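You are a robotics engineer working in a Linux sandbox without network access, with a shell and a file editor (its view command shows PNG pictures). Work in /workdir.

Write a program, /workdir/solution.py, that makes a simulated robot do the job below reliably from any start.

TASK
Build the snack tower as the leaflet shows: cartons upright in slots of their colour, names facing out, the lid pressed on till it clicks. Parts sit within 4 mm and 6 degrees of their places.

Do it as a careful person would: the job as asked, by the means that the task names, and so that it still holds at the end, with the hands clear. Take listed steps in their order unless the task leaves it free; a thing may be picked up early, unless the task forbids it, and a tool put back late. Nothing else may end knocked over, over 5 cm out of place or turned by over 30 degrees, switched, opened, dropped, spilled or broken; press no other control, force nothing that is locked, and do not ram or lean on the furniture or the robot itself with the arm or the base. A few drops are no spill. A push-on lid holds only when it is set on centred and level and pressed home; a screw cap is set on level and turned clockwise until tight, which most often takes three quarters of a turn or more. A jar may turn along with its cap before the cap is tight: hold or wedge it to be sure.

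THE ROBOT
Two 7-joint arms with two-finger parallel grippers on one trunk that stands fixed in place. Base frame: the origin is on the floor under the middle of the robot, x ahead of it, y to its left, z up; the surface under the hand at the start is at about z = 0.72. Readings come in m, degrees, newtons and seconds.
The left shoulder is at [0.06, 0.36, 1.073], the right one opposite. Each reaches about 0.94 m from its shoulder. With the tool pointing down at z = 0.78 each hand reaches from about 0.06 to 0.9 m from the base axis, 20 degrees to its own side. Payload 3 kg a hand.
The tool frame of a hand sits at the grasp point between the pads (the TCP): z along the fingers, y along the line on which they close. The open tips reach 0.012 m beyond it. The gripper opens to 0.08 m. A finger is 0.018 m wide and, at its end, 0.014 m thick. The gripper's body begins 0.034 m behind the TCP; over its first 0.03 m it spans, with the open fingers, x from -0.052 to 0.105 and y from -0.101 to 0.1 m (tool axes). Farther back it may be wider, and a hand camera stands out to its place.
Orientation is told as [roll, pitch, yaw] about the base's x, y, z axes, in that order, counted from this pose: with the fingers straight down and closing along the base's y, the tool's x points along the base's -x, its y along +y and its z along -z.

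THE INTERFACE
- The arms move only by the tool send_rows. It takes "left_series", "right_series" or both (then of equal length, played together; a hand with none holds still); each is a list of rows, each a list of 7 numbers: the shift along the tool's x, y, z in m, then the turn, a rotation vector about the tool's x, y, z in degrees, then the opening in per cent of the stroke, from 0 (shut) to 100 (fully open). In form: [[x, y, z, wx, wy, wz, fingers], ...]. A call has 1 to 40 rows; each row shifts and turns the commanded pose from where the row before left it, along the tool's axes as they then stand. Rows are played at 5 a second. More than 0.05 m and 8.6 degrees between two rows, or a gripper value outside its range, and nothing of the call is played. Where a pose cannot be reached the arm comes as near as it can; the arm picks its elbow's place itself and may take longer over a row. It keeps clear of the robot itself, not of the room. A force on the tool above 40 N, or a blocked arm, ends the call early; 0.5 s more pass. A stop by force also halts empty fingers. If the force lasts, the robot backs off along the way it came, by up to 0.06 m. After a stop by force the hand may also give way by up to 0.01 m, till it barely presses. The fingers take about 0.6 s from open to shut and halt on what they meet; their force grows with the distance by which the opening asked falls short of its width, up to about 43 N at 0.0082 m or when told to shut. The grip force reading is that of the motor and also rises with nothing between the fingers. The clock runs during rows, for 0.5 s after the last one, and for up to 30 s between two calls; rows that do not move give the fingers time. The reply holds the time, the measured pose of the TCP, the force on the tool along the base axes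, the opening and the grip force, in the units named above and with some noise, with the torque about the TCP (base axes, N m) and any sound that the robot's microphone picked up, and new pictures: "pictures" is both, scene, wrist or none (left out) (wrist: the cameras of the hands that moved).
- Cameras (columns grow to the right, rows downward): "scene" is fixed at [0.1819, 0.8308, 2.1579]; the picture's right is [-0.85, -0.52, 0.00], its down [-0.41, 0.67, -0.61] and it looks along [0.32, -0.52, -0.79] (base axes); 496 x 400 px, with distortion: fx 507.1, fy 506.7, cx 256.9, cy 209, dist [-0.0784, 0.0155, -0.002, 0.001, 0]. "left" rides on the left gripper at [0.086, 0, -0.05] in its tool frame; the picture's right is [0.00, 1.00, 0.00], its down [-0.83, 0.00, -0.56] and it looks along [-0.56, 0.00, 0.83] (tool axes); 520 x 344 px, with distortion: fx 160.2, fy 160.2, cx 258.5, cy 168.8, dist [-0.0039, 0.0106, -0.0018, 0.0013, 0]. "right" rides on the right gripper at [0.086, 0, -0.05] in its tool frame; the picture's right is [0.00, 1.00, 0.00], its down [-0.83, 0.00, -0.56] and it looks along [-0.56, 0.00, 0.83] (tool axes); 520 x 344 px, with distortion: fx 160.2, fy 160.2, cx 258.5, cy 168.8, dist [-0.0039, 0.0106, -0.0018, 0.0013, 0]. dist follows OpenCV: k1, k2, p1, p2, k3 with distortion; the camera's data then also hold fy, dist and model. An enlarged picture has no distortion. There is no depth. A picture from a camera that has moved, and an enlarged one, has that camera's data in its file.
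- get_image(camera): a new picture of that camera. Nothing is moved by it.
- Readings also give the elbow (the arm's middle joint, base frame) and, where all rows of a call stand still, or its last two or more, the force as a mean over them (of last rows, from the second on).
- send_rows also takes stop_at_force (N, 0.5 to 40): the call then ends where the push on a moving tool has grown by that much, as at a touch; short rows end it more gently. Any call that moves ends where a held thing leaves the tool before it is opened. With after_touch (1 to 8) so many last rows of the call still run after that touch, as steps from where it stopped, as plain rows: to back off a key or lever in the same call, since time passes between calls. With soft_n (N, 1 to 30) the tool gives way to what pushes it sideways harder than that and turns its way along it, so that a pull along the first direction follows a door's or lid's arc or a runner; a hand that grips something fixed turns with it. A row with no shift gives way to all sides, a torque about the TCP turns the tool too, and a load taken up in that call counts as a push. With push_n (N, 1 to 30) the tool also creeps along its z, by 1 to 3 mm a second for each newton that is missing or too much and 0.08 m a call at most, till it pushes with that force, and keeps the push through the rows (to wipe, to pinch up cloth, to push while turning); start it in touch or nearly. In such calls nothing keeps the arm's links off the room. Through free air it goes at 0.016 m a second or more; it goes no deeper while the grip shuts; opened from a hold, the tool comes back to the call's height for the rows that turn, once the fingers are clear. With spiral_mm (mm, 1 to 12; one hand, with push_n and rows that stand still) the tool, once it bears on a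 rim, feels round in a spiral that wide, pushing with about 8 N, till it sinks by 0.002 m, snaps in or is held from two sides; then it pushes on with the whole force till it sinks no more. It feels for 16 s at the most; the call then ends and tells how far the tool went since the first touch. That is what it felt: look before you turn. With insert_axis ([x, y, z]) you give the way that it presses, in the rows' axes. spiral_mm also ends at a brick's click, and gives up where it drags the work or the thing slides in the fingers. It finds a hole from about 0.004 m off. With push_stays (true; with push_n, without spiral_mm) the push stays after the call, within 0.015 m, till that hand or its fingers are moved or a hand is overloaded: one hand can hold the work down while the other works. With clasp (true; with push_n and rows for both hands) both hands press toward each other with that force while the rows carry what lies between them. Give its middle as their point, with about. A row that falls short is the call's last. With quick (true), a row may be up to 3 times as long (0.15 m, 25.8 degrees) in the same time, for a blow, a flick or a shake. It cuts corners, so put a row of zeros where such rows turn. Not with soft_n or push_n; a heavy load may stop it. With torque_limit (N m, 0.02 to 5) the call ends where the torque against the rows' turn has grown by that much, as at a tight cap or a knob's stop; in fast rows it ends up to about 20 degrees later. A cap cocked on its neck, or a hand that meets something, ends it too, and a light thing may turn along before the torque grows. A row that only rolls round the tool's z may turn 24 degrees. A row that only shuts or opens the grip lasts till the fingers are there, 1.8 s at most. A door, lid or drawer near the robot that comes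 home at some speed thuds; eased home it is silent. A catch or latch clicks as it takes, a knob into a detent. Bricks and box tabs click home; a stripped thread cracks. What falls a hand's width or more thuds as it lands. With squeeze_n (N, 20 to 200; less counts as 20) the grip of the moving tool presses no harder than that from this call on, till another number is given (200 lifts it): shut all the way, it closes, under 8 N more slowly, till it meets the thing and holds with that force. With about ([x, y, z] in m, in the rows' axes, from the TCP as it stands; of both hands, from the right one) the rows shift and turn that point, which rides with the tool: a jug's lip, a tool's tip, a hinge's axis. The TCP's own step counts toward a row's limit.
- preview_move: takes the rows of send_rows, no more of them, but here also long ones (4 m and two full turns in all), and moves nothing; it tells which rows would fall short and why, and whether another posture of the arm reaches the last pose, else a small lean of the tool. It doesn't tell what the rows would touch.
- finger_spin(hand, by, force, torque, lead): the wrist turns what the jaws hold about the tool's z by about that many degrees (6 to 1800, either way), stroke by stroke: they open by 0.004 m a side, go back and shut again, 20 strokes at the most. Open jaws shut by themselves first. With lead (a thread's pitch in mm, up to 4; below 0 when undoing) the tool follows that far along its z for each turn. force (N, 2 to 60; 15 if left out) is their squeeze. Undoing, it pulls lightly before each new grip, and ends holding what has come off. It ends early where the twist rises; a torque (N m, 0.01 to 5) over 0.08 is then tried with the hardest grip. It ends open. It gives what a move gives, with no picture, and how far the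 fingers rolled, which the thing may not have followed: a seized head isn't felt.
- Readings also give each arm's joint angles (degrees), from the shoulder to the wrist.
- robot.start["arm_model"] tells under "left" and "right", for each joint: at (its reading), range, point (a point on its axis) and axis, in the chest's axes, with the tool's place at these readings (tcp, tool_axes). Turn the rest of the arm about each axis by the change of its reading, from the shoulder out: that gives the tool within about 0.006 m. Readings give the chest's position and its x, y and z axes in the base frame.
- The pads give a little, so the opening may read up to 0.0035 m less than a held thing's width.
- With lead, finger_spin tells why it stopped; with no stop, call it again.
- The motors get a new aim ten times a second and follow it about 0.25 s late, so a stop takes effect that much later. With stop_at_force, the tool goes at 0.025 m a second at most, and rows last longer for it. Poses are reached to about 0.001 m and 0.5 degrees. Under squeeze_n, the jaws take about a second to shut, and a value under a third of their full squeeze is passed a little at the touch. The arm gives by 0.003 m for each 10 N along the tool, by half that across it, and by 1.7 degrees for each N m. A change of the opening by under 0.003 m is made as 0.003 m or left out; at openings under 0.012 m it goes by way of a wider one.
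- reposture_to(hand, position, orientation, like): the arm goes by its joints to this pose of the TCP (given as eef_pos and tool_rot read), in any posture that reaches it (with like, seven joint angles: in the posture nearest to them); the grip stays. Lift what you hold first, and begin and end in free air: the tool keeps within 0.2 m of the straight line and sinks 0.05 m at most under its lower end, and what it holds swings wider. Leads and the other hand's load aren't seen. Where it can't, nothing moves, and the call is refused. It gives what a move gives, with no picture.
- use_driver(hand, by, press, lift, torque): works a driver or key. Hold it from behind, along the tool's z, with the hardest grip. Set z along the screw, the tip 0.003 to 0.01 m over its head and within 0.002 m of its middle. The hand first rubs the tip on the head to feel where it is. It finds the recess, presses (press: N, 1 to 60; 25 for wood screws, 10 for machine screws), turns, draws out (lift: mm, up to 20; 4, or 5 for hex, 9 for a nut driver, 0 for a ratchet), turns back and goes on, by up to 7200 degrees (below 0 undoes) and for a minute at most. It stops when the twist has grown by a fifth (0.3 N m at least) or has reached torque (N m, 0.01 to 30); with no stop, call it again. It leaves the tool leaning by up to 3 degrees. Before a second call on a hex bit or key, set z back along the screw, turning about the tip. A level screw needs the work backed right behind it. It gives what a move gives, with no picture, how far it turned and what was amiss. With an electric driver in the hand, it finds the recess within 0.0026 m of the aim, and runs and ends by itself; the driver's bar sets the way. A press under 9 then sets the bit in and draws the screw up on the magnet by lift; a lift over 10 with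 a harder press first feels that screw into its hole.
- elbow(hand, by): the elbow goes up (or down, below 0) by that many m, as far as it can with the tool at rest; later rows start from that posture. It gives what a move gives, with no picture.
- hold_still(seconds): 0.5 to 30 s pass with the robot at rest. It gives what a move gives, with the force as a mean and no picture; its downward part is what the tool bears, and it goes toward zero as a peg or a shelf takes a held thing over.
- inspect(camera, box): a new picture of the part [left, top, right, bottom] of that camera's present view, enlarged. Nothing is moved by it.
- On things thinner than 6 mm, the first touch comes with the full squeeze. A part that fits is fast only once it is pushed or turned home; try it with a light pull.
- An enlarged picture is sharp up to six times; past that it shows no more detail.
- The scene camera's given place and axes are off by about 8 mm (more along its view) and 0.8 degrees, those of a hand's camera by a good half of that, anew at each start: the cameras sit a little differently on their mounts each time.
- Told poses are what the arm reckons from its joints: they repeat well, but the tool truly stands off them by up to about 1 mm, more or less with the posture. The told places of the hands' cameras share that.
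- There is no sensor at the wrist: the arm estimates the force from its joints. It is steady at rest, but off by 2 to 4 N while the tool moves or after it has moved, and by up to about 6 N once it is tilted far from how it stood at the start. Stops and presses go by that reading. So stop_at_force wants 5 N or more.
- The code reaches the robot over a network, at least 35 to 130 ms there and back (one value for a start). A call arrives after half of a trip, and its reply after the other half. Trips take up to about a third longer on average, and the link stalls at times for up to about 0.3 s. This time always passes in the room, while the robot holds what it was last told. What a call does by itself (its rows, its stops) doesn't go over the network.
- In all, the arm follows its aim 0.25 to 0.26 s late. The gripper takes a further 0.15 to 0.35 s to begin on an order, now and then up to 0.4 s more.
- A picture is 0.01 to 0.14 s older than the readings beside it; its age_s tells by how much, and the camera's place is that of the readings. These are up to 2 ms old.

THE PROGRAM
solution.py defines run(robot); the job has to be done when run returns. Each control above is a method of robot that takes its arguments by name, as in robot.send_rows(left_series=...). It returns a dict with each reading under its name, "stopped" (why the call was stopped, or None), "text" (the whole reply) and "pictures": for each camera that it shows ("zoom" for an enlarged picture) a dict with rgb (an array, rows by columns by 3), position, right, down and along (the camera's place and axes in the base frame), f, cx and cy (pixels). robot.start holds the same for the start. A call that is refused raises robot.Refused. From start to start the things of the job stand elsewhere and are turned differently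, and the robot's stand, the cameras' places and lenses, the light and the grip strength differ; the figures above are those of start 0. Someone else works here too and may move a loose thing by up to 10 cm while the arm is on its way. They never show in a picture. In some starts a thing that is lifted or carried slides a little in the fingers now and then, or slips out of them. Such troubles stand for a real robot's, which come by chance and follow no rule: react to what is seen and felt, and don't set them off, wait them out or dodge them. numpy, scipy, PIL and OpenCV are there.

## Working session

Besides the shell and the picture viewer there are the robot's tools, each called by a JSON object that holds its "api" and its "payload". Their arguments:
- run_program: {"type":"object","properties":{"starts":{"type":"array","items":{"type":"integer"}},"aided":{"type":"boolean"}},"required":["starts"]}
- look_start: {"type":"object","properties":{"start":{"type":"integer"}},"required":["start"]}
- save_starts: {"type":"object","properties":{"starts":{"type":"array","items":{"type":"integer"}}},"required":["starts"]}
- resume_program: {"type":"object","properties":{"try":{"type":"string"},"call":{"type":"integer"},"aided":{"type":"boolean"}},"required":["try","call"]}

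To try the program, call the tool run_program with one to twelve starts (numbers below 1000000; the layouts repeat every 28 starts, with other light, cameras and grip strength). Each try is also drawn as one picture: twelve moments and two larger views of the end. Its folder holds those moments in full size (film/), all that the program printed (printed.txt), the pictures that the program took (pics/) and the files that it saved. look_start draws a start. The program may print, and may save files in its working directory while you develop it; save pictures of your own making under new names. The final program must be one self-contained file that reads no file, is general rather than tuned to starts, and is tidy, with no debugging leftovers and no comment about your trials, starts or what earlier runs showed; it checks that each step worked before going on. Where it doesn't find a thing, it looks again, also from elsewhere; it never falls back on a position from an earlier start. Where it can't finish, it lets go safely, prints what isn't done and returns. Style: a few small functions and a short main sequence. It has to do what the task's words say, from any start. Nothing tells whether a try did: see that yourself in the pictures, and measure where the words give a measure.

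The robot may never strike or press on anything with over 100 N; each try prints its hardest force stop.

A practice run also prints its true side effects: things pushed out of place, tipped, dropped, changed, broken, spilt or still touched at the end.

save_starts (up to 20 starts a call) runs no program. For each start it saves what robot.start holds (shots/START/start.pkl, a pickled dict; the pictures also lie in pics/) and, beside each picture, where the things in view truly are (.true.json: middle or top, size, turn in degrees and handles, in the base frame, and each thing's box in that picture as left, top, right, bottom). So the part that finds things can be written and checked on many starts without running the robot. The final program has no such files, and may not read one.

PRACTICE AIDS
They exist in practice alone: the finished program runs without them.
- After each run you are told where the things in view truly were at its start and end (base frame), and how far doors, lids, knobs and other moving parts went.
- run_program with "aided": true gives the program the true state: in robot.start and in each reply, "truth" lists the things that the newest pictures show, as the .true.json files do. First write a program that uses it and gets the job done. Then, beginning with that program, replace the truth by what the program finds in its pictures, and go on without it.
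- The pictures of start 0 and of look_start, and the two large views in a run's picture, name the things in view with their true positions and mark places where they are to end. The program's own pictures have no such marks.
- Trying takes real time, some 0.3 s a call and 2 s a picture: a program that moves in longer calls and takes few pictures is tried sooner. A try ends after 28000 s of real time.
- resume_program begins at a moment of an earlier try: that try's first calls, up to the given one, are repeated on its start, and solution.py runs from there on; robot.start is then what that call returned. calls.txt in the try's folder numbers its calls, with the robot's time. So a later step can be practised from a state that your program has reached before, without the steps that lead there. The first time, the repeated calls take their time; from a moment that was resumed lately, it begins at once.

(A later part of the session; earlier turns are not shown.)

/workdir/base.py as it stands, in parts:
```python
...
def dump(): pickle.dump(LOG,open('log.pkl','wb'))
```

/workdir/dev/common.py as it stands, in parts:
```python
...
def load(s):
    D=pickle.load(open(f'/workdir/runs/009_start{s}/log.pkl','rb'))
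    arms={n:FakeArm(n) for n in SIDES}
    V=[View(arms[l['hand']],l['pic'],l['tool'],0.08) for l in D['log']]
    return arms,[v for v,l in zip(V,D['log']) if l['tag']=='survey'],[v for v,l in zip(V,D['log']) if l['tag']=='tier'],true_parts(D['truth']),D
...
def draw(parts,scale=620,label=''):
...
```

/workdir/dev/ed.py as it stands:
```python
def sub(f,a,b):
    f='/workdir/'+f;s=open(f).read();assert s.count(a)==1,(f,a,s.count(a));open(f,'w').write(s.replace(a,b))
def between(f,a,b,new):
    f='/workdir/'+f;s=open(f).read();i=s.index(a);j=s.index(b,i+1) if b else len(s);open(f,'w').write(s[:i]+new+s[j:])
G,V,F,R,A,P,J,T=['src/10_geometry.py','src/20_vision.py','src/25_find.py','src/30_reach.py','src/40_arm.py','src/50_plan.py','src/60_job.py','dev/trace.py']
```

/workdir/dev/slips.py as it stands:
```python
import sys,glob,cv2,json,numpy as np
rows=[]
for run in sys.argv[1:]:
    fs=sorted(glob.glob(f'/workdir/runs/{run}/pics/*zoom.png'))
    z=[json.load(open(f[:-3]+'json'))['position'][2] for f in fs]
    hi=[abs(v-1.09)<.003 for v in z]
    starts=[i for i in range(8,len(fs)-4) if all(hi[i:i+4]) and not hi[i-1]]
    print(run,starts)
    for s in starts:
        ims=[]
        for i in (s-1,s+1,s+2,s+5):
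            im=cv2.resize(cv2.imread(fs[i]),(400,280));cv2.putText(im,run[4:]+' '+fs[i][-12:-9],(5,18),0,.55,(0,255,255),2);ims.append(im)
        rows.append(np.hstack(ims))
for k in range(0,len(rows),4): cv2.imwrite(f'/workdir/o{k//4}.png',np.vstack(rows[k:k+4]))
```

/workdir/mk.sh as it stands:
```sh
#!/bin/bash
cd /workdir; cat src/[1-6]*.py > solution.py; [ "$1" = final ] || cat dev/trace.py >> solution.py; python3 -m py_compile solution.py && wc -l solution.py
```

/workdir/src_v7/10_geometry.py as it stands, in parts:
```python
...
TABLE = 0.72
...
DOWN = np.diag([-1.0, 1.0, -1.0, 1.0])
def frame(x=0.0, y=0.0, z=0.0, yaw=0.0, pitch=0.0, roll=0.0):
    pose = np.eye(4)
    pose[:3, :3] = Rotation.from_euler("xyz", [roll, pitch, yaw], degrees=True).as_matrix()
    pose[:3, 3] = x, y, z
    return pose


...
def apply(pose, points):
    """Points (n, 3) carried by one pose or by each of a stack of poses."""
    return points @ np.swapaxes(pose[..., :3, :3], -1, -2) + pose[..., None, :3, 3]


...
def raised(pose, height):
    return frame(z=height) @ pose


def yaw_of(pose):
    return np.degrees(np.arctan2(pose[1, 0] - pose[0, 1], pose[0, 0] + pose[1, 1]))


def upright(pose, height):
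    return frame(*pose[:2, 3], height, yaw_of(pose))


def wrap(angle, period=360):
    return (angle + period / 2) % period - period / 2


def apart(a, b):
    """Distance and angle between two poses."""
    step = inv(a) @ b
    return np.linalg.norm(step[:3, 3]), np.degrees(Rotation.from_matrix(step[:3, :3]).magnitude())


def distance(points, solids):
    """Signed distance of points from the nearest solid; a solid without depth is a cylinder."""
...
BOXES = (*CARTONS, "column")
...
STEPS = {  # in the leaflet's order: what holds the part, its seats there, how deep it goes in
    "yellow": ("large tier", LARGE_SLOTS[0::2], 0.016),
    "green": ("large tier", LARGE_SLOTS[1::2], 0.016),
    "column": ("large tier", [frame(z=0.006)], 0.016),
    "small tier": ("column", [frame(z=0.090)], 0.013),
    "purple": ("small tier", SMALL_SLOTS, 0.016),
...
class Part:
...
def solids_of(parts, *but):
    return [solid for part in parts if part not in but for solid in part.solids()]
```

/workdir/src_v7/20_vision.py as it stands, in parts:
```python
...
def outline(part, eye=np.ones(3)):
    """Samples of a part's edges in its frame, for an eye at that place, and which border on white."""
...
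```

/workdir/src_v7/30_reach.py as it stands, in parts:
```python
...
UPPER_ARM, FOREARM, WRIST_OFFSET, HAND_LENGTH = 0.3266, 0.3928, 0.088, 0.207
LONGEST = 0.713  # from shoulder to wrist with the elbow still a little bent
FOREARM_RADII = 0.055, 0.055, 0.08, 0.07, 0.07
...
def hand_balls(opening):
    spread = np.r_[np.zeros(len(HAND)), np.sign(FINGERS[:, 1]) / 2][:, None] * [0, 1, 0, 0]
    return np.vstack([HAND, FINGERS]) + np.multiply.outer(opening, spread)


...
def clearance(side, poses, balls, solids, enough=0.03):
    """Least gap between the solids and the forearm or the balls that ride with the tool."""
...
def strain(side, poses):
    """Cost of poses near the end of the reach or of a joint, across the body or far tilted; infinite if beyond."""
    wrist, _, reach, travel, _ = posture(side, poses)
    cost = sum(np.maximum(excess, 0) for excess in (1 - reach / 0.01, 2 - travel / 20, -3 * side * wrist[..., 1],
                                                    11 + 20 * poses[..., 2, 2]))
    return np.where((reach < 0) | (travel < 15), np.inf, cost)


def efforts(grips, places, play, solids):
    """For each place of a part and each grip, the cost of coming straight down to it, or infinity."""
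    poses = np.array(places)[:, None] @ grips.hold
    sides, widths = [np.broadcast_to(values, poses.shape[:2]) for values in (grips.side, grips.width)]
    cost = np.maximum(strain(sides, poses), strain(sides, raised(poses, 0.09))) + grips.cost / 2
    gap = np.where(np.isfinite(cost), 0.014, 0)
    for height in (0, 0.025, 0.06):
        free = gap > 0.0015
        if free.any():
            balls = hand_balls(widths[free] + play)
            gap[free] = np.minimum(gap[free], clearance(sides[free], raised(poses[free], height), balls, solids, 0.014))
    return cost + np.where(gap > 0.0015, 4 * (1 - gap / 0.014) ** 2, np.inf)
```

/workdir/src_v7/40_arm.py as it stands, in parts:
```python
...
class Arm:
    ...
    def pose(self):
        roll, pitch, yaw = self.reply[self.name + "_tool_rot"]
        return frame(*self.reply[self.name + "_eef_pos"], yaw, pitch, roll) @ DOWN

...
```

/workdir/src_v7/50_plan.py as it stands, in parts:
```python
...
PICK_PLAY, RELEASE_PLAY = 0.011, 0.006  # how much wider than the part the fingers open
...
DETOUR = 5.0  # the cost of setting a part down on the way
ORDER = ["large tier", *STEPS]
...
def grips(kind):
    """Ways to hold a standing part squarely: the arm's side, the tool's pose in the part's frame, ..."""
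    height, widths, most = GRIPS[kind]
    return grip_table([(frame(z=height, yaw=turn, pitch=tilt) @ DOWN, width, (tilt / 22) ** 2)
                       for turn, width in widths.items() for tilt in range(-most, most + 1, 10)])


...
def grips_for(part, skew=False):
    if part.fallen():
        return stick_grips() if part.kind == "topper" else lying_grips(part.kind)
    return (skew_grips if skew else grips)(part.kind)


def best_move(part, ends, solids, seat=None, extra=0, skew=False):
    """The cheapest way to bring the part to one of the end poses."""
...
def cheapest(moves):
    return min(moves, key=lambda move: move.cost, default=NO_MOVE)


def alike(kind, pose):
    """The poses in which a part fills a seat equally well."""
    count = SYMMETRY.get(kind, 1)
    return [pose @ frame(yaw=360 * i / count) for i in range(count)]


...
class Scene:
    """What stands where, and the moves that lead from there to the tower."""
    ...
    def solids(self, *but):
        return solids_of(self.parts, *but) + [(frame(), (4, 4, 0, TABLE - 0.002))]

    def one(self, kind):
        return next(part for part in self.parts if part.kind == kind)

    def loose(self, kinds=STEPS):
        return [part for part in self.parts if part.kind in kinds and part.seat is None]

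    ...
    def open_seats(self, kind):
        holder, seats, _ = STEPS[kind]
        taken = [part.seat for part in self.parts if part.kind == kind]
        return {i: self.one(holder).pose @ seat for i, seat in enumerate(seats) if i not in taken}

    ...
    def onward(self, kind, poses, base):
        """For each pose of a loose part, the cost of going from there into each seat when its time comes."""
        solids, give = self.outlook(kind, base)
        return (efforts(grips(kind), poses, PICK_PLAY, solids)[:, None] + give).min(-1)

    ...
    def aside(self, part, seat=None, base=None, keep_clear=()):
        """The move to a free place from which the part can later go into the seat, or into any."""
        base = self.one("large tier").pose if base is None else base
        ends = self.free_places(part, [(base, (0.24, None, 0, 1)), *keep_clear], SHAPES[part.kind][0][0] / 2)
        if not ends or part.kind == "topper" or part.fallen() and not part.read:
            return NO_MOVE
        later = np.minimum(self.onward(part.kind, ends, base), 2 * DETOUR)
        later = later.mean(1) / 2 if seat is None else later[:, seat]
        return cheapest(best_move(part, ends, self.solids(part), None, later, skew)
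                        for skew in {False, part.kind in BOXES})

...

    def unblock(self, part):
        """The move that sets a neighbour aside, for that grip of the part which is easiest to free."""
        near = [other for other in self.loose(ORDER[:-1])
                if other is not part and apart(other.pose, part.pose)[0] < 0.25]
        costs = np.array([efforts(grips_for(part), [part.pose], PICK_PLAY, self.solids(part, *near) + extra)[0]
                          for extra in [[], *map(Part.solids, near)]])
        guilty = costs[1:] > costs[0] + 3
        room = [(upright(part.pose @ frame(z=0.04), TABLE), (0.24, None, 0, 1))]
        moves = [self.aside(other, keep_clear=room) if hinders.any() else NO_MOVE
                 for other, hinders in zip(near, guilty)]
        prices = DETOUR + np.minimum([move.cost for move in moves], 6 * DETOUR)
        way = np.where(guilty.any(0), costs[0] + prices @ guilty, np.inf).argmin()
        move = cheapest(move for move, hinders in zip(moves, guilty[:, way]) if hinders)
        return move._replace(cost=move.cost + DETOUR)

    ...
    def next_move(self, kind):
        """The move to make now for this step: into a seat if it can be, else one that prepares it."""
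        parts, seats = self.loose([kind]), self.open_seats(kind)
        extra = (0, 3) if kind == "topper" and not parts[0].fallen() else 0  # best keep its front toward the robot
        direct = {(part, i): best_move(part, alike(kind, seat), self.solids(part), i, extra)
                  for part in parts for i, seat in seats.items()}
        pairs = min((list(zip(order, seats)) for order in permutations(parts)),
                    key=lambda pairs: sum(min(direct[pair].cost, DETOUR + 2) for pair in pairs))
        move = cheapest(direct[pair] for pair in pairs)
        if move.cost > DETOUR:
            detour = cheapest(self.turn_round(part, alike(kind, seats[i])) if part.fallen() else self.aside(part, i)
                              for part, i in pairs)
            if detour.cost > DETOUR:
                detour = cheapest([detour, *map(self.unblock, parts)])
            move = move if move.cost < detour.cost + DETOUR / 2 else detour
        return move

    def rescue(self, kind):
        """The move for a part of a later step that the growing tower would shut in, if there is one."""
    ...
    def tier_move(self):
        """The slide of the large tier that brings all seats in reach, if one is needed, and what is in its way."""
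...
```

```bash
cd /workdir/dev && cat > t_stress.py <<'E'
from common import *
import os
W=pickle.load(open('/workdir/dev/worlds28.pkl','rb'))
def say(m):
    t=np.degrees(np.arccos(min(1,-m.grip.hold[2,2])))
    return '%s%s%s:%s%.0f/%.1f'%(m.part.kind[0],'>' if m.seat is not None else '-ASIDE',m.seat if m.seat is not None else '','l' if m.grip.side>0 else 'r',t,m.cost)
def shove(sc,rng,kinds):
    for _ in range(50):
        L=sc.loose(kinds)
        if not L: return ''
        p=L[rng.integers(len(L))];a=rng.uniform(0,6.283);d=rng.uniform(.03,.1)
        q=frame(d*np.cos(a),d*np.sin(a))@p.pose@frame(yaw=rng.uniform(-20,20))
        rim=apply(q,outline(Part(p.kind,q))[0][:,0])
        if distance(rim,solids_of(sc.parts,p)).min()>.006 and cv2.pointPolygonTest(sc.ground,tuple(q[:2,3]),True)>-.05:
            p.pose=q;return 'SHOVE-%s'%p.kind[0]
    return ''
def save(sc,name): pickle.dump(([(p.kind,p.pose,p.seat) for p in sc.parts],sc.ground),open('/workdir/dev/fails/%s.pkl'%name,'wb'))
def restore(name):
    L,g=pickle.load(open('/workdir/dev/fails/%s.pkl'%name,'rb'));P=[]
    for k,p,s in L: q=Part(k,p);q.seat=s;q.read=True;P.append(q)
    sc=Scene(P);sc.ground=g;return sc
def go(sc,name,rng=None,when=(),keep=True):
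    o=[];n=0
    for k in STEPS:
        for i in range(14):
            if not sc.open_seats(k): break
            if n in when: o.append(shove(sc,rng,ORDER[1:-1]))
            n+=1
            m=sc.rescue(k) or sc.next_move(k)
            if m.cost==np.inf or i==13:
                if keep: save(sc,name)
                return o+['FAIL','LOOP' if i==13 else 'NOWAY',k]
            m.part.pose,m.part.seat=m.end if m.seat is None or k=='topper' else sc.open_seats(k)[m.seat],m.seat
            if m.seat is None or m.cost>5: o.append(say(m))
    return o
def sim(seed,shoves):
    rng=np.random.default_rng(seed);parts=[Part(k,p@frame(*rng.normal(0,.0007,2),0,rng.normal(0,.5))) for k,p in W[seed%28]]
    for p in parts: p.read=True
    sc=Scene(parts);o=[];tier=sc.one('large tier');m,hit=sc.tier_move()
    if m.part:
        o.append('DRAG%s%.0f'%(((m.end-tier.pose)[:2,3]*1000).round(),wrap(yaw_of(m.end)-yaw_of(tier.pose))))
        for p in hit:
            a=sc.aside(p,None,m.end,tier.solids())
            if a.cost==np.inf: return o+['FAIL hit']
            p.pose=a.end;o.append(say(a))
        tier.pose=m.end@frame(*rng.normal(0,.001,2),0,rng.normal(0,1))
    return o+go(sc,str(seed),rng,set(rng.integers(0,12,shoves)))
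if __name__=='__main__':
    os.makedirs('/workdir/dev/fails',exist_ok=True)
    for seed in eval(sys.argv[1]):
        t=time.time();print(seed,seed%28,*sim(seed,int(sys.argv[2])),'(%.0fs)'%(time.time()-t),flush=True)
E
export OMP_NUM_THREADS=1
timeout 550 python3 t_stress.py "[26+28*i for i in range(8)]+list(range(0,28,2))" 0 > /tmp/sa.txt 2>&1 &
timeout 550 python3 t_stress.py "range(1,28,2)" 0 > /tmp/sb.txt 2>&1; wait; cat /tmp/sa.txt /tmp/sb.txt
```

```text
26 26 DRAG[-30.  20.]0 (5s)
54 26 DRAG[-30.  20.]0 (5s)
82 26 DRAG[-30.  40.]0 (4s)
110 26 DRAG[-30.  20.]0 (5s)
138 26 DRAG[-30.  20.]0 (5s)
166 26 DRAG[-30.  40.]0 g-ASIDE:l10/10.2 g-ASIDE:l10/10.2 g-ASIDE:l10/10.2 g-ASIDE:l10/10.2 g-ASIDE:l10/10.2 g-ASIDE:l10/10.2 g-ASIDE:l10/10.2 g-ASIDE:l10/10.2 g-ASIDE:l10/10.2 g-ASIDE:l10/10.2 g-ASIDE:l10/10.2 FAIL LOOP green (16s)
194 26 DRAG[-30.  20.]0 (5s)
222 26 DRAG[-30.  40.]0 (4s)
0 0 DRAG[-45. -20.]-20 g-ASIDE:l30/3.0 p-ASIDE:r0/1.1 (7s)
2 2 p-ASIDE:l25/6.6 (2s)
4 4 p-ASIDE:r25/4.7 (3s)
6 6 DRAG[-30. -40.]0 p-ASIDE:r10/1.5 (4s)
8 8 DRAG[-45.   0.]0 p-ASIDE:r0/0.8 p-ASIDE:r35/5.3 (7s)
10 10 p-ASIDE:r10/1.4 (2s)
12 12 (2s)
14 14 y-ASIDE:l40/5.1 p-ASIDE:r0/2.9 (3s)
16 16 p-ASIDE:l20/4.2 (3s)
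18 18 DRAG[-30.  20.]-40 p-ASIDE:r0/2.3 p-ASIDE:r30/4.6 (8s)
20 20 (1s)
22 22 (3s)
24 24 p-ASIDE:r0/2.3 (2s)
26 26 DRAG[-30.  20.]0 (5s)
1 1 DRAG[-75.  20.]-40 p-ASIDE:r5/3.8 FAIL NOWAY purple (10s)
3 3 g-ASIDE:l30/3.1 p-ASIDE:r10/2.9 (3s)
5 5 p-ASIDE:l10/1.0 p-ASIDE:r25/4.8 (5s)
7 7 (3s)
9 9 DRAG[-75.   0.]0 c-ASIDE:r0/0.0 p-ASIDE:r10/5.8 (10s)
11 11 DRAG[-30.   0.]0 p-ASIDE:l10/1.0 (6s)
13 13 p-ASIDE:l10/0.9 (3s)
15 15 DRAG[-15. -20.]-20 p-ASIDE:r25/4.9 (5s)
17 17 y-ASIDE:l20/1.0 (3s)
19 19 p-ASIDE:r20/4.0 (1s)
21 21 DRAG[-60.   0.]0 (6s)
23 23 DRAG[-30.   0.]-40 p-ASIDE:r40/6.3 (7s)
25 25 p-ASIDE:l30/6.4 (2s)
27 27 DRAG[-60.   0.]0 y-ASIDE:l35/4.0 (6s)
```

```bash
cd /workdir/dev && export OMP_NUM_THREADS=1; (python3 t_stress.py "range(1000,1168)" 2 > /tmp/s_base.txt 2>&1 &) ; cat > t_why.py <<'E'
from t_stress import *
ims=[]
for name in sys.argv[1:]:
    sc=restore(name);kind=next(k for k in STEPS if sc.open_seats(k));print('==',name,kind)
    ims.append(draw(sc.parts,label=name))
    for p in sc.loose([kind]):
        print(' part',p.pose[:2,3].round(3),round(yaw_of(p.pose)),'pick',*['%.1f'%efforts(grips_for(p,s),[p.pose],PICK_PLAY,sc.solids(p)).min() for s in {False,kind in BOXES}],'alone %.1f'%efforts(grips_for(p),[p.pose],PICK_PLAY,sc.solids(*sc.loose())).min(),'aside %.1f'%sc.aside(p).cost)
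        for i,s in sc.open_seats(kind).items():
            g=lambda *but:efforts(grips(kind),alike(kind,s),RELEASE_PLAY,sc.solids(p,*but)).min()
            print('   seat',i,'direct %.1f'%best_move(p,alike(kind,s),sc.solids(p),i).cost,'give %.1f'%g(),'alone %.1f'%g(*sc.loose()),*['%s:%.1f'%(o.kind,g(o)) for o in sc.loose() if g(o)<g()-.3])
while len(ims)%2: ims.append(ims[0]*0)
cv2.imwrite('/workdir/o.png',np.vstack([np.hstack(ims[i:i+2]) for i in range(0,len(ims),2)]))
E
python3 t_why.py 166 1
```

```text
== 166 green
 part [0.54 0.06] 120 pick 0.1 1.0 alone 0.1 aside 2.0
   seat 2 direct inf give inf alone 0.0 column:0.0
== 1 purple
 part [ 0.673 -0.388] 165 pick inf inf alone inf aside inf
   seat 3 direct inf give 0.6 alone 0.6
```

View /workdir/o.png

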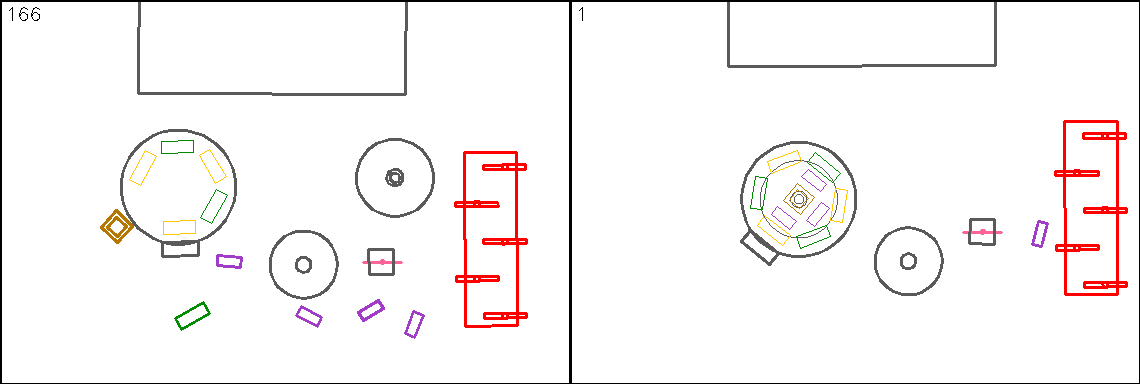

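```bash
cd /workdir/dev && export OMP_NUM_THREADS=1; cat > t_gap.py <<'E'
from t_stress import *
def gaps(ways,pose,play,solids):
    poses=pose@ways.hold;c=np.maximum(strain(ways.side,poses),strain(ways.side,raised(poses,.09)));ok=np.isfinite(c);ways=ways[ok];poses=poses[ok]
    g=np.min([clearance(ways.side,raised(poses,h),hand_balls(ways.width+play),solids,.014) for h in (0,.025,.06)],0)
    return ways,g,c[ok]
for name in sys.argv[1:]:
    sc=restore(name);kind=next(k for k in STEPS if sc.open_seats(k))
    for p in sc.loose([kind]):
        for skew in {False,kind in BOXES}:
            w,g,c=gaps(grips_for(p,skew),p.pose,PICK_PLAY,sc.solids(p))
            for i in np.argsort(-g)[:3]:
                print(name,kind,skew,'gap %.1f'%(g[i]*1000),'side',w.side[i],'tilt %.0f'%np.degrees(np.arccos(-w.hold[i][2,2])),'yaw %.0f'%yaw_of(p.pose@w.hold[i]@DOWN),'w %.0f'%(w.width[i]*1000),'strain %.1f'%c[i],
                  {o.kind:round(1000*gaps(w[i:i+1],p.pose,PICK_PLAY,o.solids())[1][0],1) for o in sc.parts if o is not p and gaps(w[i:i+1],p.pose,PICK_PLAY,o.solids())[1][0]<.01})
E
python3 t_gap.py 1; sleep 500; cat /tmp/s_base.txt | wc -l; grep FAIL /tmp/s_base.txt
```

```text
1 purple False gap -4.9 side -1 tilt 40 yaw 75 w 38 strain 0.0 {'rack': np.float64(-3.8), 'topper': np.float64(-4.9)}
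1 purple False gap -8.6 side -1 tilt 30 yaw 75 w 38 strain 0.0 {'rack': np.float64(-8.6), 'topper': np.float64(-5.8)}
1 purple False gap -12.9 side -1 tilt 20 yaw 75 w 38 strain 0.0 {'rack': np.float64(-12.9), 'topper': np.float64(-2.8)}
1 purple True gap 0.9 side -1 tilt 20 yaw 105 w 41 strain 0.5 {'rack': np.float64(0.9), 'topper': np.float64(1.6)}
1 purple True gap 0.5 side -1 tilt 35 yaw 105 w 41 strain 0.1 {'rack': np.float64(6.3), 'topper': np.float64(0.5)}
1 purple True gap 0.2 side -1 tilt 30 yaw 105 w 41 strain 0.2 {'rack': np.float64(4.0), 'topper': np.float64(0.2)}
120
1009 1 DRAG[-75.  40.]40 SHOVE-g SHOVE-l FAIL NOWAY purple (8s)
1065 1 DRAG[-75.  40.]40 g-ASIDE:l0/0.0 SHOVE-p SHOVE-l p-ASIDE:r0/3.9 FAIL NOWAY purple (8s)
1069 5 SHOVE-l SHOVE-p p-ASIDE:l10/1.0 FAIL NOWAY purple (4s)
1098 6 DRAG[-30. -40.]0 SHOVE-p SHOVE-c p-ASIDE:r10/1.3 FAIL NOWAY purple (4s)
```

```bash
cd /workdir/dev && export OMP_NUM_THREADS=1; sleep 150; wc -l /tmp/s_base.txt; F=$(grep FAIL /tmp/s_base.txt | cut -d' ' -f1); grep FAIL /tmp/s_base.txt; python3 t_why.py $F; python3 t_gap.py $F | grep True | sed 's/np.float64//g'
```

```text
154 /tmp/s_base.txt
1009 1 DRAG[-75.  40.]40 SHOVE-g SHOVE-l FAIL NOWAY purple (8s)
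1065 1 DRAG[-75.  40.]40 g-ASIDE:l0/0.0 SHOVE-p SHOVE-l p-ASIDE:r0/3.9 FAIL NOWAY purple (8s)
1069 5 SHOVE-l SHOVE-p p-ASIDE:l10/1.0 FAIL NOWAY purple (4s)
1098 6 DRAG[-30. -40.]0 SHOVE-p SHOVE-c p-ASIDE:r10/1.3 FAIL NOWAY purple (4s)
1126 6 DRAG[-30. -40.]0 SHOVE-s FAIL NOWAY small tier (3s)
1146 26 DRAG[-30.  40.]0 SHOVE-g g-ASIDE:l10/10.2 SHOVE-p g-ASIDE:l10/10.2 g-ASIDE:l10/10.2 g-ASIDE:l10/10.2 g-ASIDE:l10/10.2 g-ASIDE:l10/10.2 g-ASIDE:l10/10.2 g-ASIDE:l10/10.2 g-ASIDE:l10/10.2 g-ASIDE:l10/10.2 g-ASIDE:l10/10.2 FAIL LOOP green (15s)
== 1009 purple
 part [ 0.673 -0.388] 165 pick inf inf alone inf aside inf
   seat 2 direct inf give 0.6 alone 0.6
== 1065 purple
 part [ 0.673 -0.389] 166 pick inf inf alone inf aside inf
   seat 2 direct inf give 0.6 alone 0.6
== 1069 purple
 part [ 0.555 -0.405] 30 pick inf inf alone inf aside inf
   seat 3 direct inf give 0.6 alone 0.6
== 1098 purple
 part [ 0.656 -0.508] 20 pick inf inf alone inf aside inf
   seat 1 direct inf give 0.6 alone 0.6
== 1126 small tier
 part [ 0.928 -0.466] 20 pick inf alone inf aside inf
   seat 0 direct inf give 0.0 alone 0.0
== 1146 green
 part [0.555 0.135] 150 pick 0.1 1.0 alone 0.1 aside 2.1
   seat 2 direct inf give inf alone 0.0 column:0.0
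1009 purple True gap 1.2 side -1 tilt 20 yaw 105 w 41 strain 0.5 {'rack': (1.2), 'topper': (1.4)}
1009 purple True gap -0.6 side -1 tilt 25 yaw 105 w 41 strain 0.3 {'rack': (-0.1), 'topper': (-0.6)}
1009 purple True gap -1.0 side -1 tilt 35 yaw 105 w 41 strain 0.0 {'rack': (4.9), 'topper': (-1.0)}
1065 purple True gap 1.2 side -1 tilt 20 yaw 106 w 41 strain 0.5 {'rack': (1.2), 'topper': (2.1)}
1065 purple True gap 0.2 side -1 tilt 35 yaw 106 w 41 strain 0.1 {'rack': (5.6), 'topper': (0.2)}
1065 purple True gap 0.1 side -1 tilt 25 yaw 106 w 41 strain 0.4 {'rack': (0.1), 'topper': (0.3)}
1069 purple True gap -2.4 side -1 tilt 30 yaw 120 w 38 strain 1.2 {'rack': (-2.4)}
1069 purple True gap -3.1 side -1 tilt 30 yaw 115 w 39 strain 1.0 {'rack': (-3.1)}
1069 purple True gap -3.5 side -1 tilt 40 yaw 60 w 33 strain 0.0 {'rack': (-3.5), 'topper': (3.5)}
1098 purple True gap -2.8 side -1 tilt 35 yaw 50 w 33 strain 0.0 {'rack': (-2.8)}
1098 purple True gap -3.1 side -1 tilt 35 yaw 120 w 40 strain 1.2 {'rack': (-3.1), 'topper': (8.0)}
1098 purple True gap -3.1 side -1 tilt 30 yaw 115 w 39 strain 0.8 {'rack': (-3.1)}
1146 green True gap 14.0 side -1 tilt 5 yaw 160 w 29 strain 0.2 {}
1146 green True gap 14.0 side -1 tilt 30 yaw 160 w 29 strain 0.3 {}
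1146 green True gap 14.0 side -1 tilt 25 yaw 160 w 29 strain 0.4 {}
```

View /workdir/o.png

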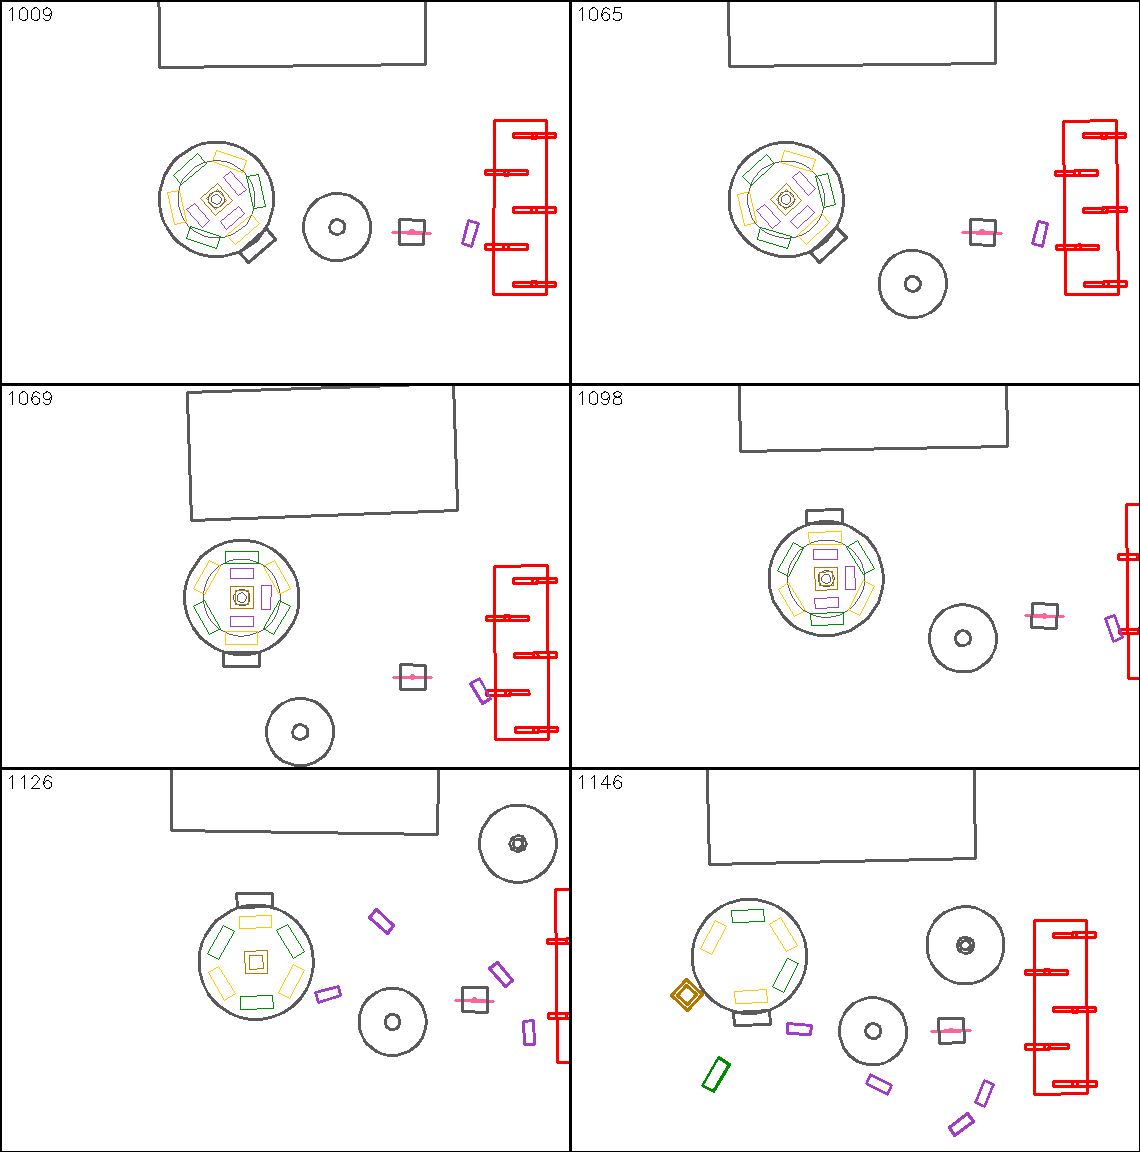

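```bash
cd /workdir/dev && export OMP_NUM_THREADS=1; python3 - <<'E'
from ed import *
sub(R,'''LONGEST = 0.713''','''TIGHT, TIGHTEST = 0.0015, -0.002  # gaps that the generous balls below must keep, as a rule and as a last resort
LONGEST = 0.713''')
sub(R,'''    gap = np.where(np.isfinite(cost), 0.014, 0)
    for height in (0, 0.025, 0.06):
        free = gap > 0.0015
''','''    gap = np.where(np.isfinite(cost), 0.014, TIGHTEST)
    for height in (0, 0.025, 0.06):
        free = gap > TIGHTEST
''')
sub(R,'''    return cost + np.where(gap > 0.0015, 4 * (1 - gap / 0.014) ** 2, np.inf)
''','''    return cost + np.select([gap > TIGHT, gap > TIGHTEST], [4 * (1 - gap / 0.014) ** 2, 50 - gap / 0.0002], np.inf)
''')
sub(P,'''        later = np.minimum(self.onward(part.kind, ends, base), 2 * DETOUR)
        later = later.mean(1) / 2 if seat is None else later[:, seat]
''','''        later = self.onward(part.kind, ends, base)
        later = np.minimum(later, 2 * DETOUR).mean(1) / 2 if seat is None else later[:, seat]
''')
between(P,'''    def unblock(self, part):''','''        moves = [self.aside(other''','''    def unblock(self, part, seat=None):
        """The move that sets a neighbour aside, to free a grip of the part where it is, or in the seat at this pose."""
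        pose, play = (part.pose, PICK_PLAY) if seat is None else (seat, RELEASE_PLAY)
        near = [other for other in self.loose(ORDER[:-1]) if other is not part and apart(other.pose, pose)[0] < 0.25]
        costs = np.array([efforts(grips_for(part), [pose], play, self.solids(part, *near) + extra)[0]
                          for extra in [[], *map(Part.solids, near)]])
        guilty = costs[1:] > costs[0] + 3
        room = [(upright(pose @ frame(z=0.04), TABLE), (0.24, None, 0, 1))]
''')
sub(P,'''                detour = cheapest([detour, *map(self.unblock, parts)])
''','''                detour = cheapest([detour, *(self.unblock(part, at) for part, i in pairs for at in (None, seats[i]))])
''')
E
pkill -f t_stress.py; cat > t_redo.py <<'E'
from t_stress import *
for name in sys.argv[1:]:
    t=time.time();print(name,*go(restore(name),name,keep=False),'(%.0fs)'%(time.time()-t),flush=True)
E
python3 t_redo.py $(ls fails | sed 's/.pkl//'); tail -15 /tmp/s_base.txt | grep FAIL; wc -l /tmp/s_base.txt
```

```text
1 p-ASIDE:r20/52.3 (1s)
1009 p-ASIDE:r20/51.0 (1s)
1065 p-ASIDE:r20/50.6 (0s)
1069 FAIL NOWAY purple (1s)
1098 FAIL NOWAY purple (0s)
1126 FAIL NOWAY small tier (1s)
1146 c-ASIDE:l10/5.3 p-ASIDE:r10/1.4 (4s)
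1166 FAIL NOWAY purple (0s)
166 c-ASIDE:l10/5.3 (2s)
1166 18 DRAG[-60. -20.]40 SHOVE-c SHOVE-p p-ASIDE:r30/4.8 FAIL NOWAY purple (9s)
168 /tmp/s_base.txt
```

```bash
cd /workdir/dev && export OMP_NUM_THREADS=1; mv fails fails_old; timeout 560 python3 t_stress.py "range(1000,1112)" 2 > /tmp/s_a.txt 2>&1 &
cd /workdir/dev; export OMP_NUM_THREADS=1; (cd ..; python3 dev/slips.py 046_start165); timeout 540 python3 t_stress.py "range(2016,2128)" 0 > /tmp/s_b.txt 2>&1; wait; wc -l /tmp/s_a.txt /tmp/s_b.txt; grep -h -E "FAIL|Error" /tmp/s_a.txt /tmp/s_b.txt; echo changed:; diff <(sed 's/ ([0-9]*s)//' /tmp/s_a.txt) <(sed 's/ ([0-9]*s)//' /tmp/s_base.txt | head -$(wc -l < /tmp/s_a.txt)); echo last resorts; grep -E "/[4-9][0-9]\.|/1[0-9][0-9]\." /tmp/s_b.txt
```

```text
046_start165 [29, 62, 75, 85]
  112 /tmp/s_a.txt
  112 /tmp/s_b.txt
  224 total
1069 5 SHOVE-l SHOVE-p p-ASIDE:l10/1.0 FAIL NOWAY purple (4s)
1098 6 DRAG[-30. -40.]0 SHOVE-p SHOVE-c p-ASIDE:r10/1.3 FAIL NOWAY purple (5s)
changed:
10c10
< 1009 1 DRAG[-75.  40.]40 SHOVE-g SHOVE-l p-ASIDE:r20/51.0
---
> 1009 1 DRAG[-75.  40.]40 SHOVE-g SHOVE-l FAIL NOWAY purple
66c66
< 1065 1 DRAG[-75.  40.]40 g-ASIDE:l0/0.0 SHOVE-p SHOVE-l p-ASIDE:r0/3.9 p-ASIDE:r20/50.6
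---
> 1065 1 DRAG[-75.  40.]40 g-ASIDE:l0/0.0 SHOVE-p SHOVE-l p-ASIDE:r0/3.9 FAIL NOWAY purple
last resorts
2017 1 DRAG[-75.  40.]40 g-ASIDE:l0/0.0 p-ASIDE:r5/3.8 p-ASIDE:r20/61.1 (10s)
2045 1 DRAG[-75.  40.]40 g-ASIDE:l0/0.0 p-ASIDE:r5/3.8 p-ASIDE:r15/58.0 (11s)
2073 1 DRAG[-75.  40.]40 g-ASIDE:l0/0.0 p-ASIDE:r0/3.9 p-ASIDE:r20/61.4 (11s)
2101 1 DRAG[-75.  40.]40 g-ASIDE:l0/0.0 p-ASIDE:r5/3.8 p-ASIDE:r20/52.5 (9s)
```

View /workdir/o0.png

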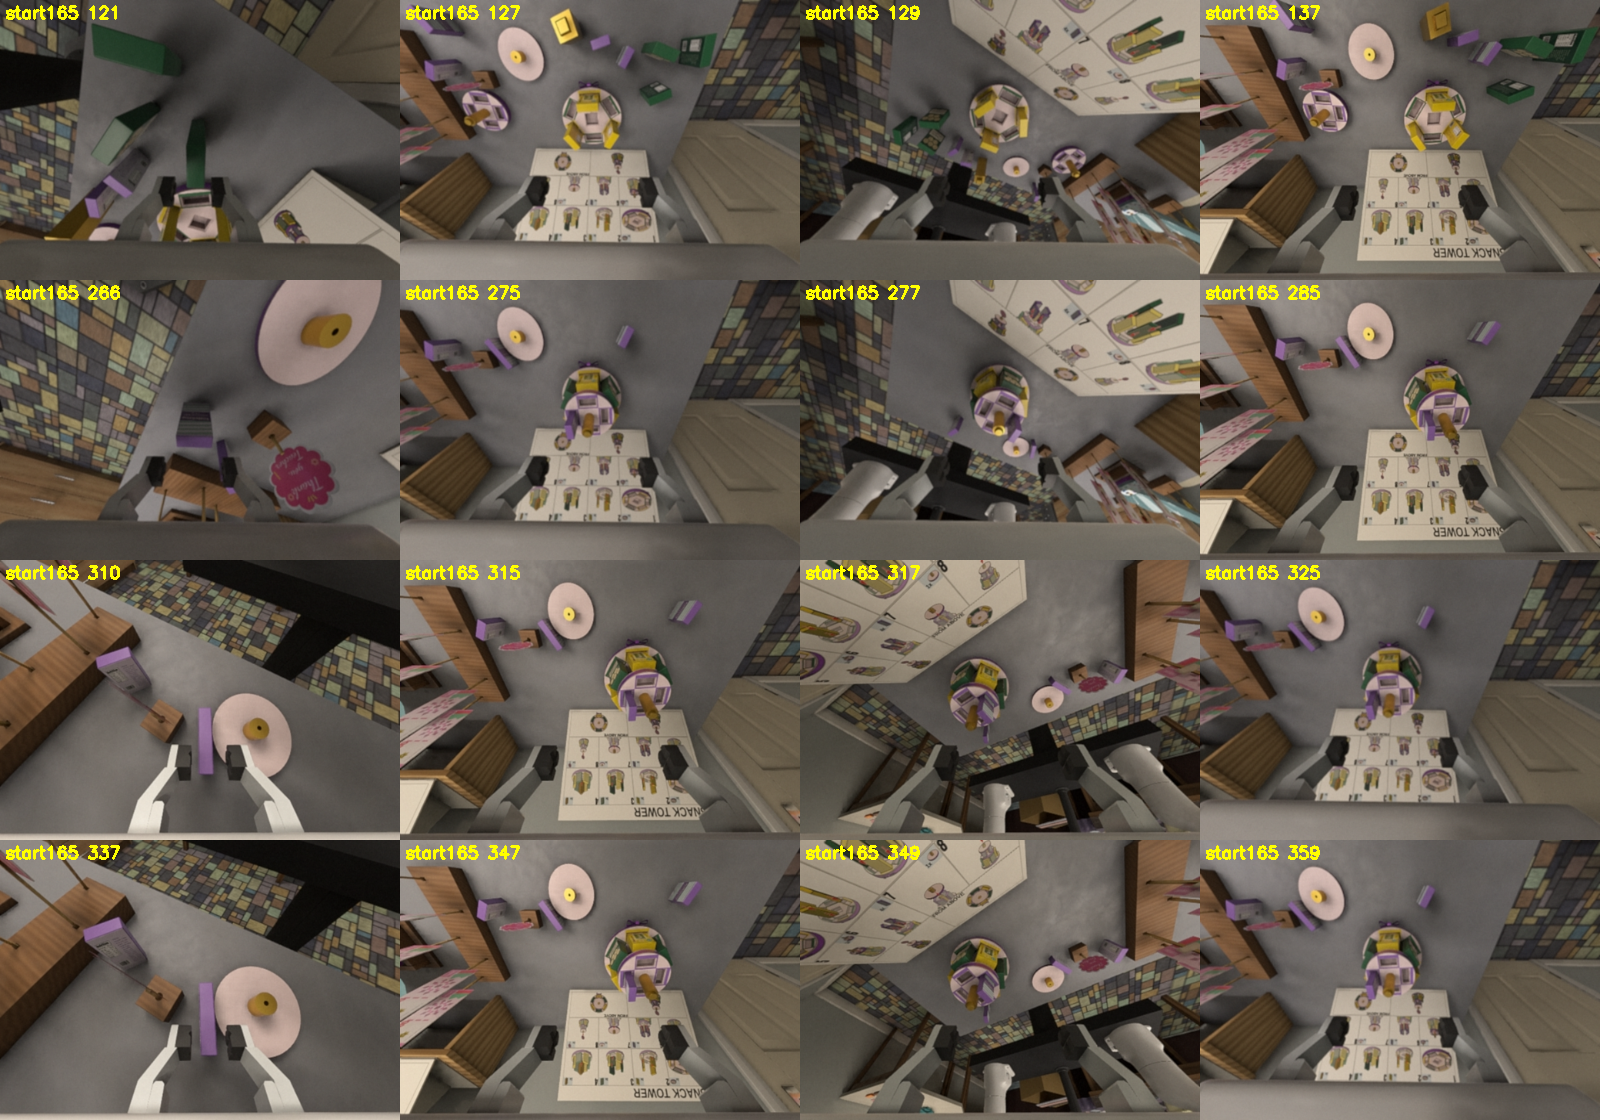

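```bash
cd /workdir && ./mk.sh final && awk 'length > 120 {print FILENAME": "FNR": "length}' solution.py; diff final_v7.py solution.py; cp solution.py final_v8.py; rm -rf src_v8; cp -r src src_v8
```

```text
1485 solution.py
571a572
> TIGHT, TIGHTEST = 0.0015, -0.002  # gaps that the generous balls below must keep, as a rule and as a last resort
652c653
<     gap = np.where(np.isfinite(cost), 0.014, 0)
---
>     gap = np.where(np.isfinite(cost), 0.014, TIGHTEST)
654c655
<         free = gap > 0.0015
---
>         free = gap > TIGHTEST
658c659
<     return cost + np.where(gap > 0.0015, 4 * (1 - gap / 0.014) ** 2, np.inf)
---
>     return cost + np.select([gap > TIGHT, gap > TIGHTEST], [4 * (1 - gap / 0.014) ** 2, 50 - gap / 0.0002], np.inf)
974,975c975,976
<         later = np.minimum(self.onward(part.kind, ends, base), 2 * DETOUR)
<         later = later.mean(1) / 2 if seat is None else later[:, seat]
---
>         later = self.onward(part.kind, ends, base)
>         later = np.minimum(later, 2 * DETOUR).mean(1) / 2 if seat is None else later[:, seat]
991,995c992,996
<     def unblock(self, part):
<         """The move that sets a neighbour aside, for that grip of the part which is easiest to free."""
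<         near = [other for other in self.loose(ORDER[:-1])
<                 if other is not part and apart(other.pose, part.pose)[0] < 0.25]
<         costs = np.array([efforts(grips_for(part), [part.pose], PICK_PLAY, self.solids(part, *near) + extra)[0]
---
>     def unblock(self, part, seat=None):
>         """The move that sets a neighbour aside, to free a grip of the part where it is, or in the seat at this pose."""
>         pose, play = (part.pose, PICK_PLAY) if seat is None else (seat, RELEASE_PLAY)
>         near = [other for other in self.loose(ORDER[:-1]) if other is not part and apart(other.pose, pose)[0] < 0.25]
>         costs = np.array([efforts(grips_for(part), [pose], play, self.solids(part, *near) + extra)[0]
998c999
<         room = [(upright(part.pose @ frame(z=0.04), TABLE), (0.24, None, 0, 1))]
---
>         room = [(upright(pose @ frame(z=0.04), TABLE), (0.24, None, 0, 1))]
1025c1026
<                 detour = cheapest([detour, *map(self.unblock, parts)])
---
>                 detour = cheapest([detour, *(self.unblock(part, at) for part, i in pairs for at in (None, seats[i]))])
```

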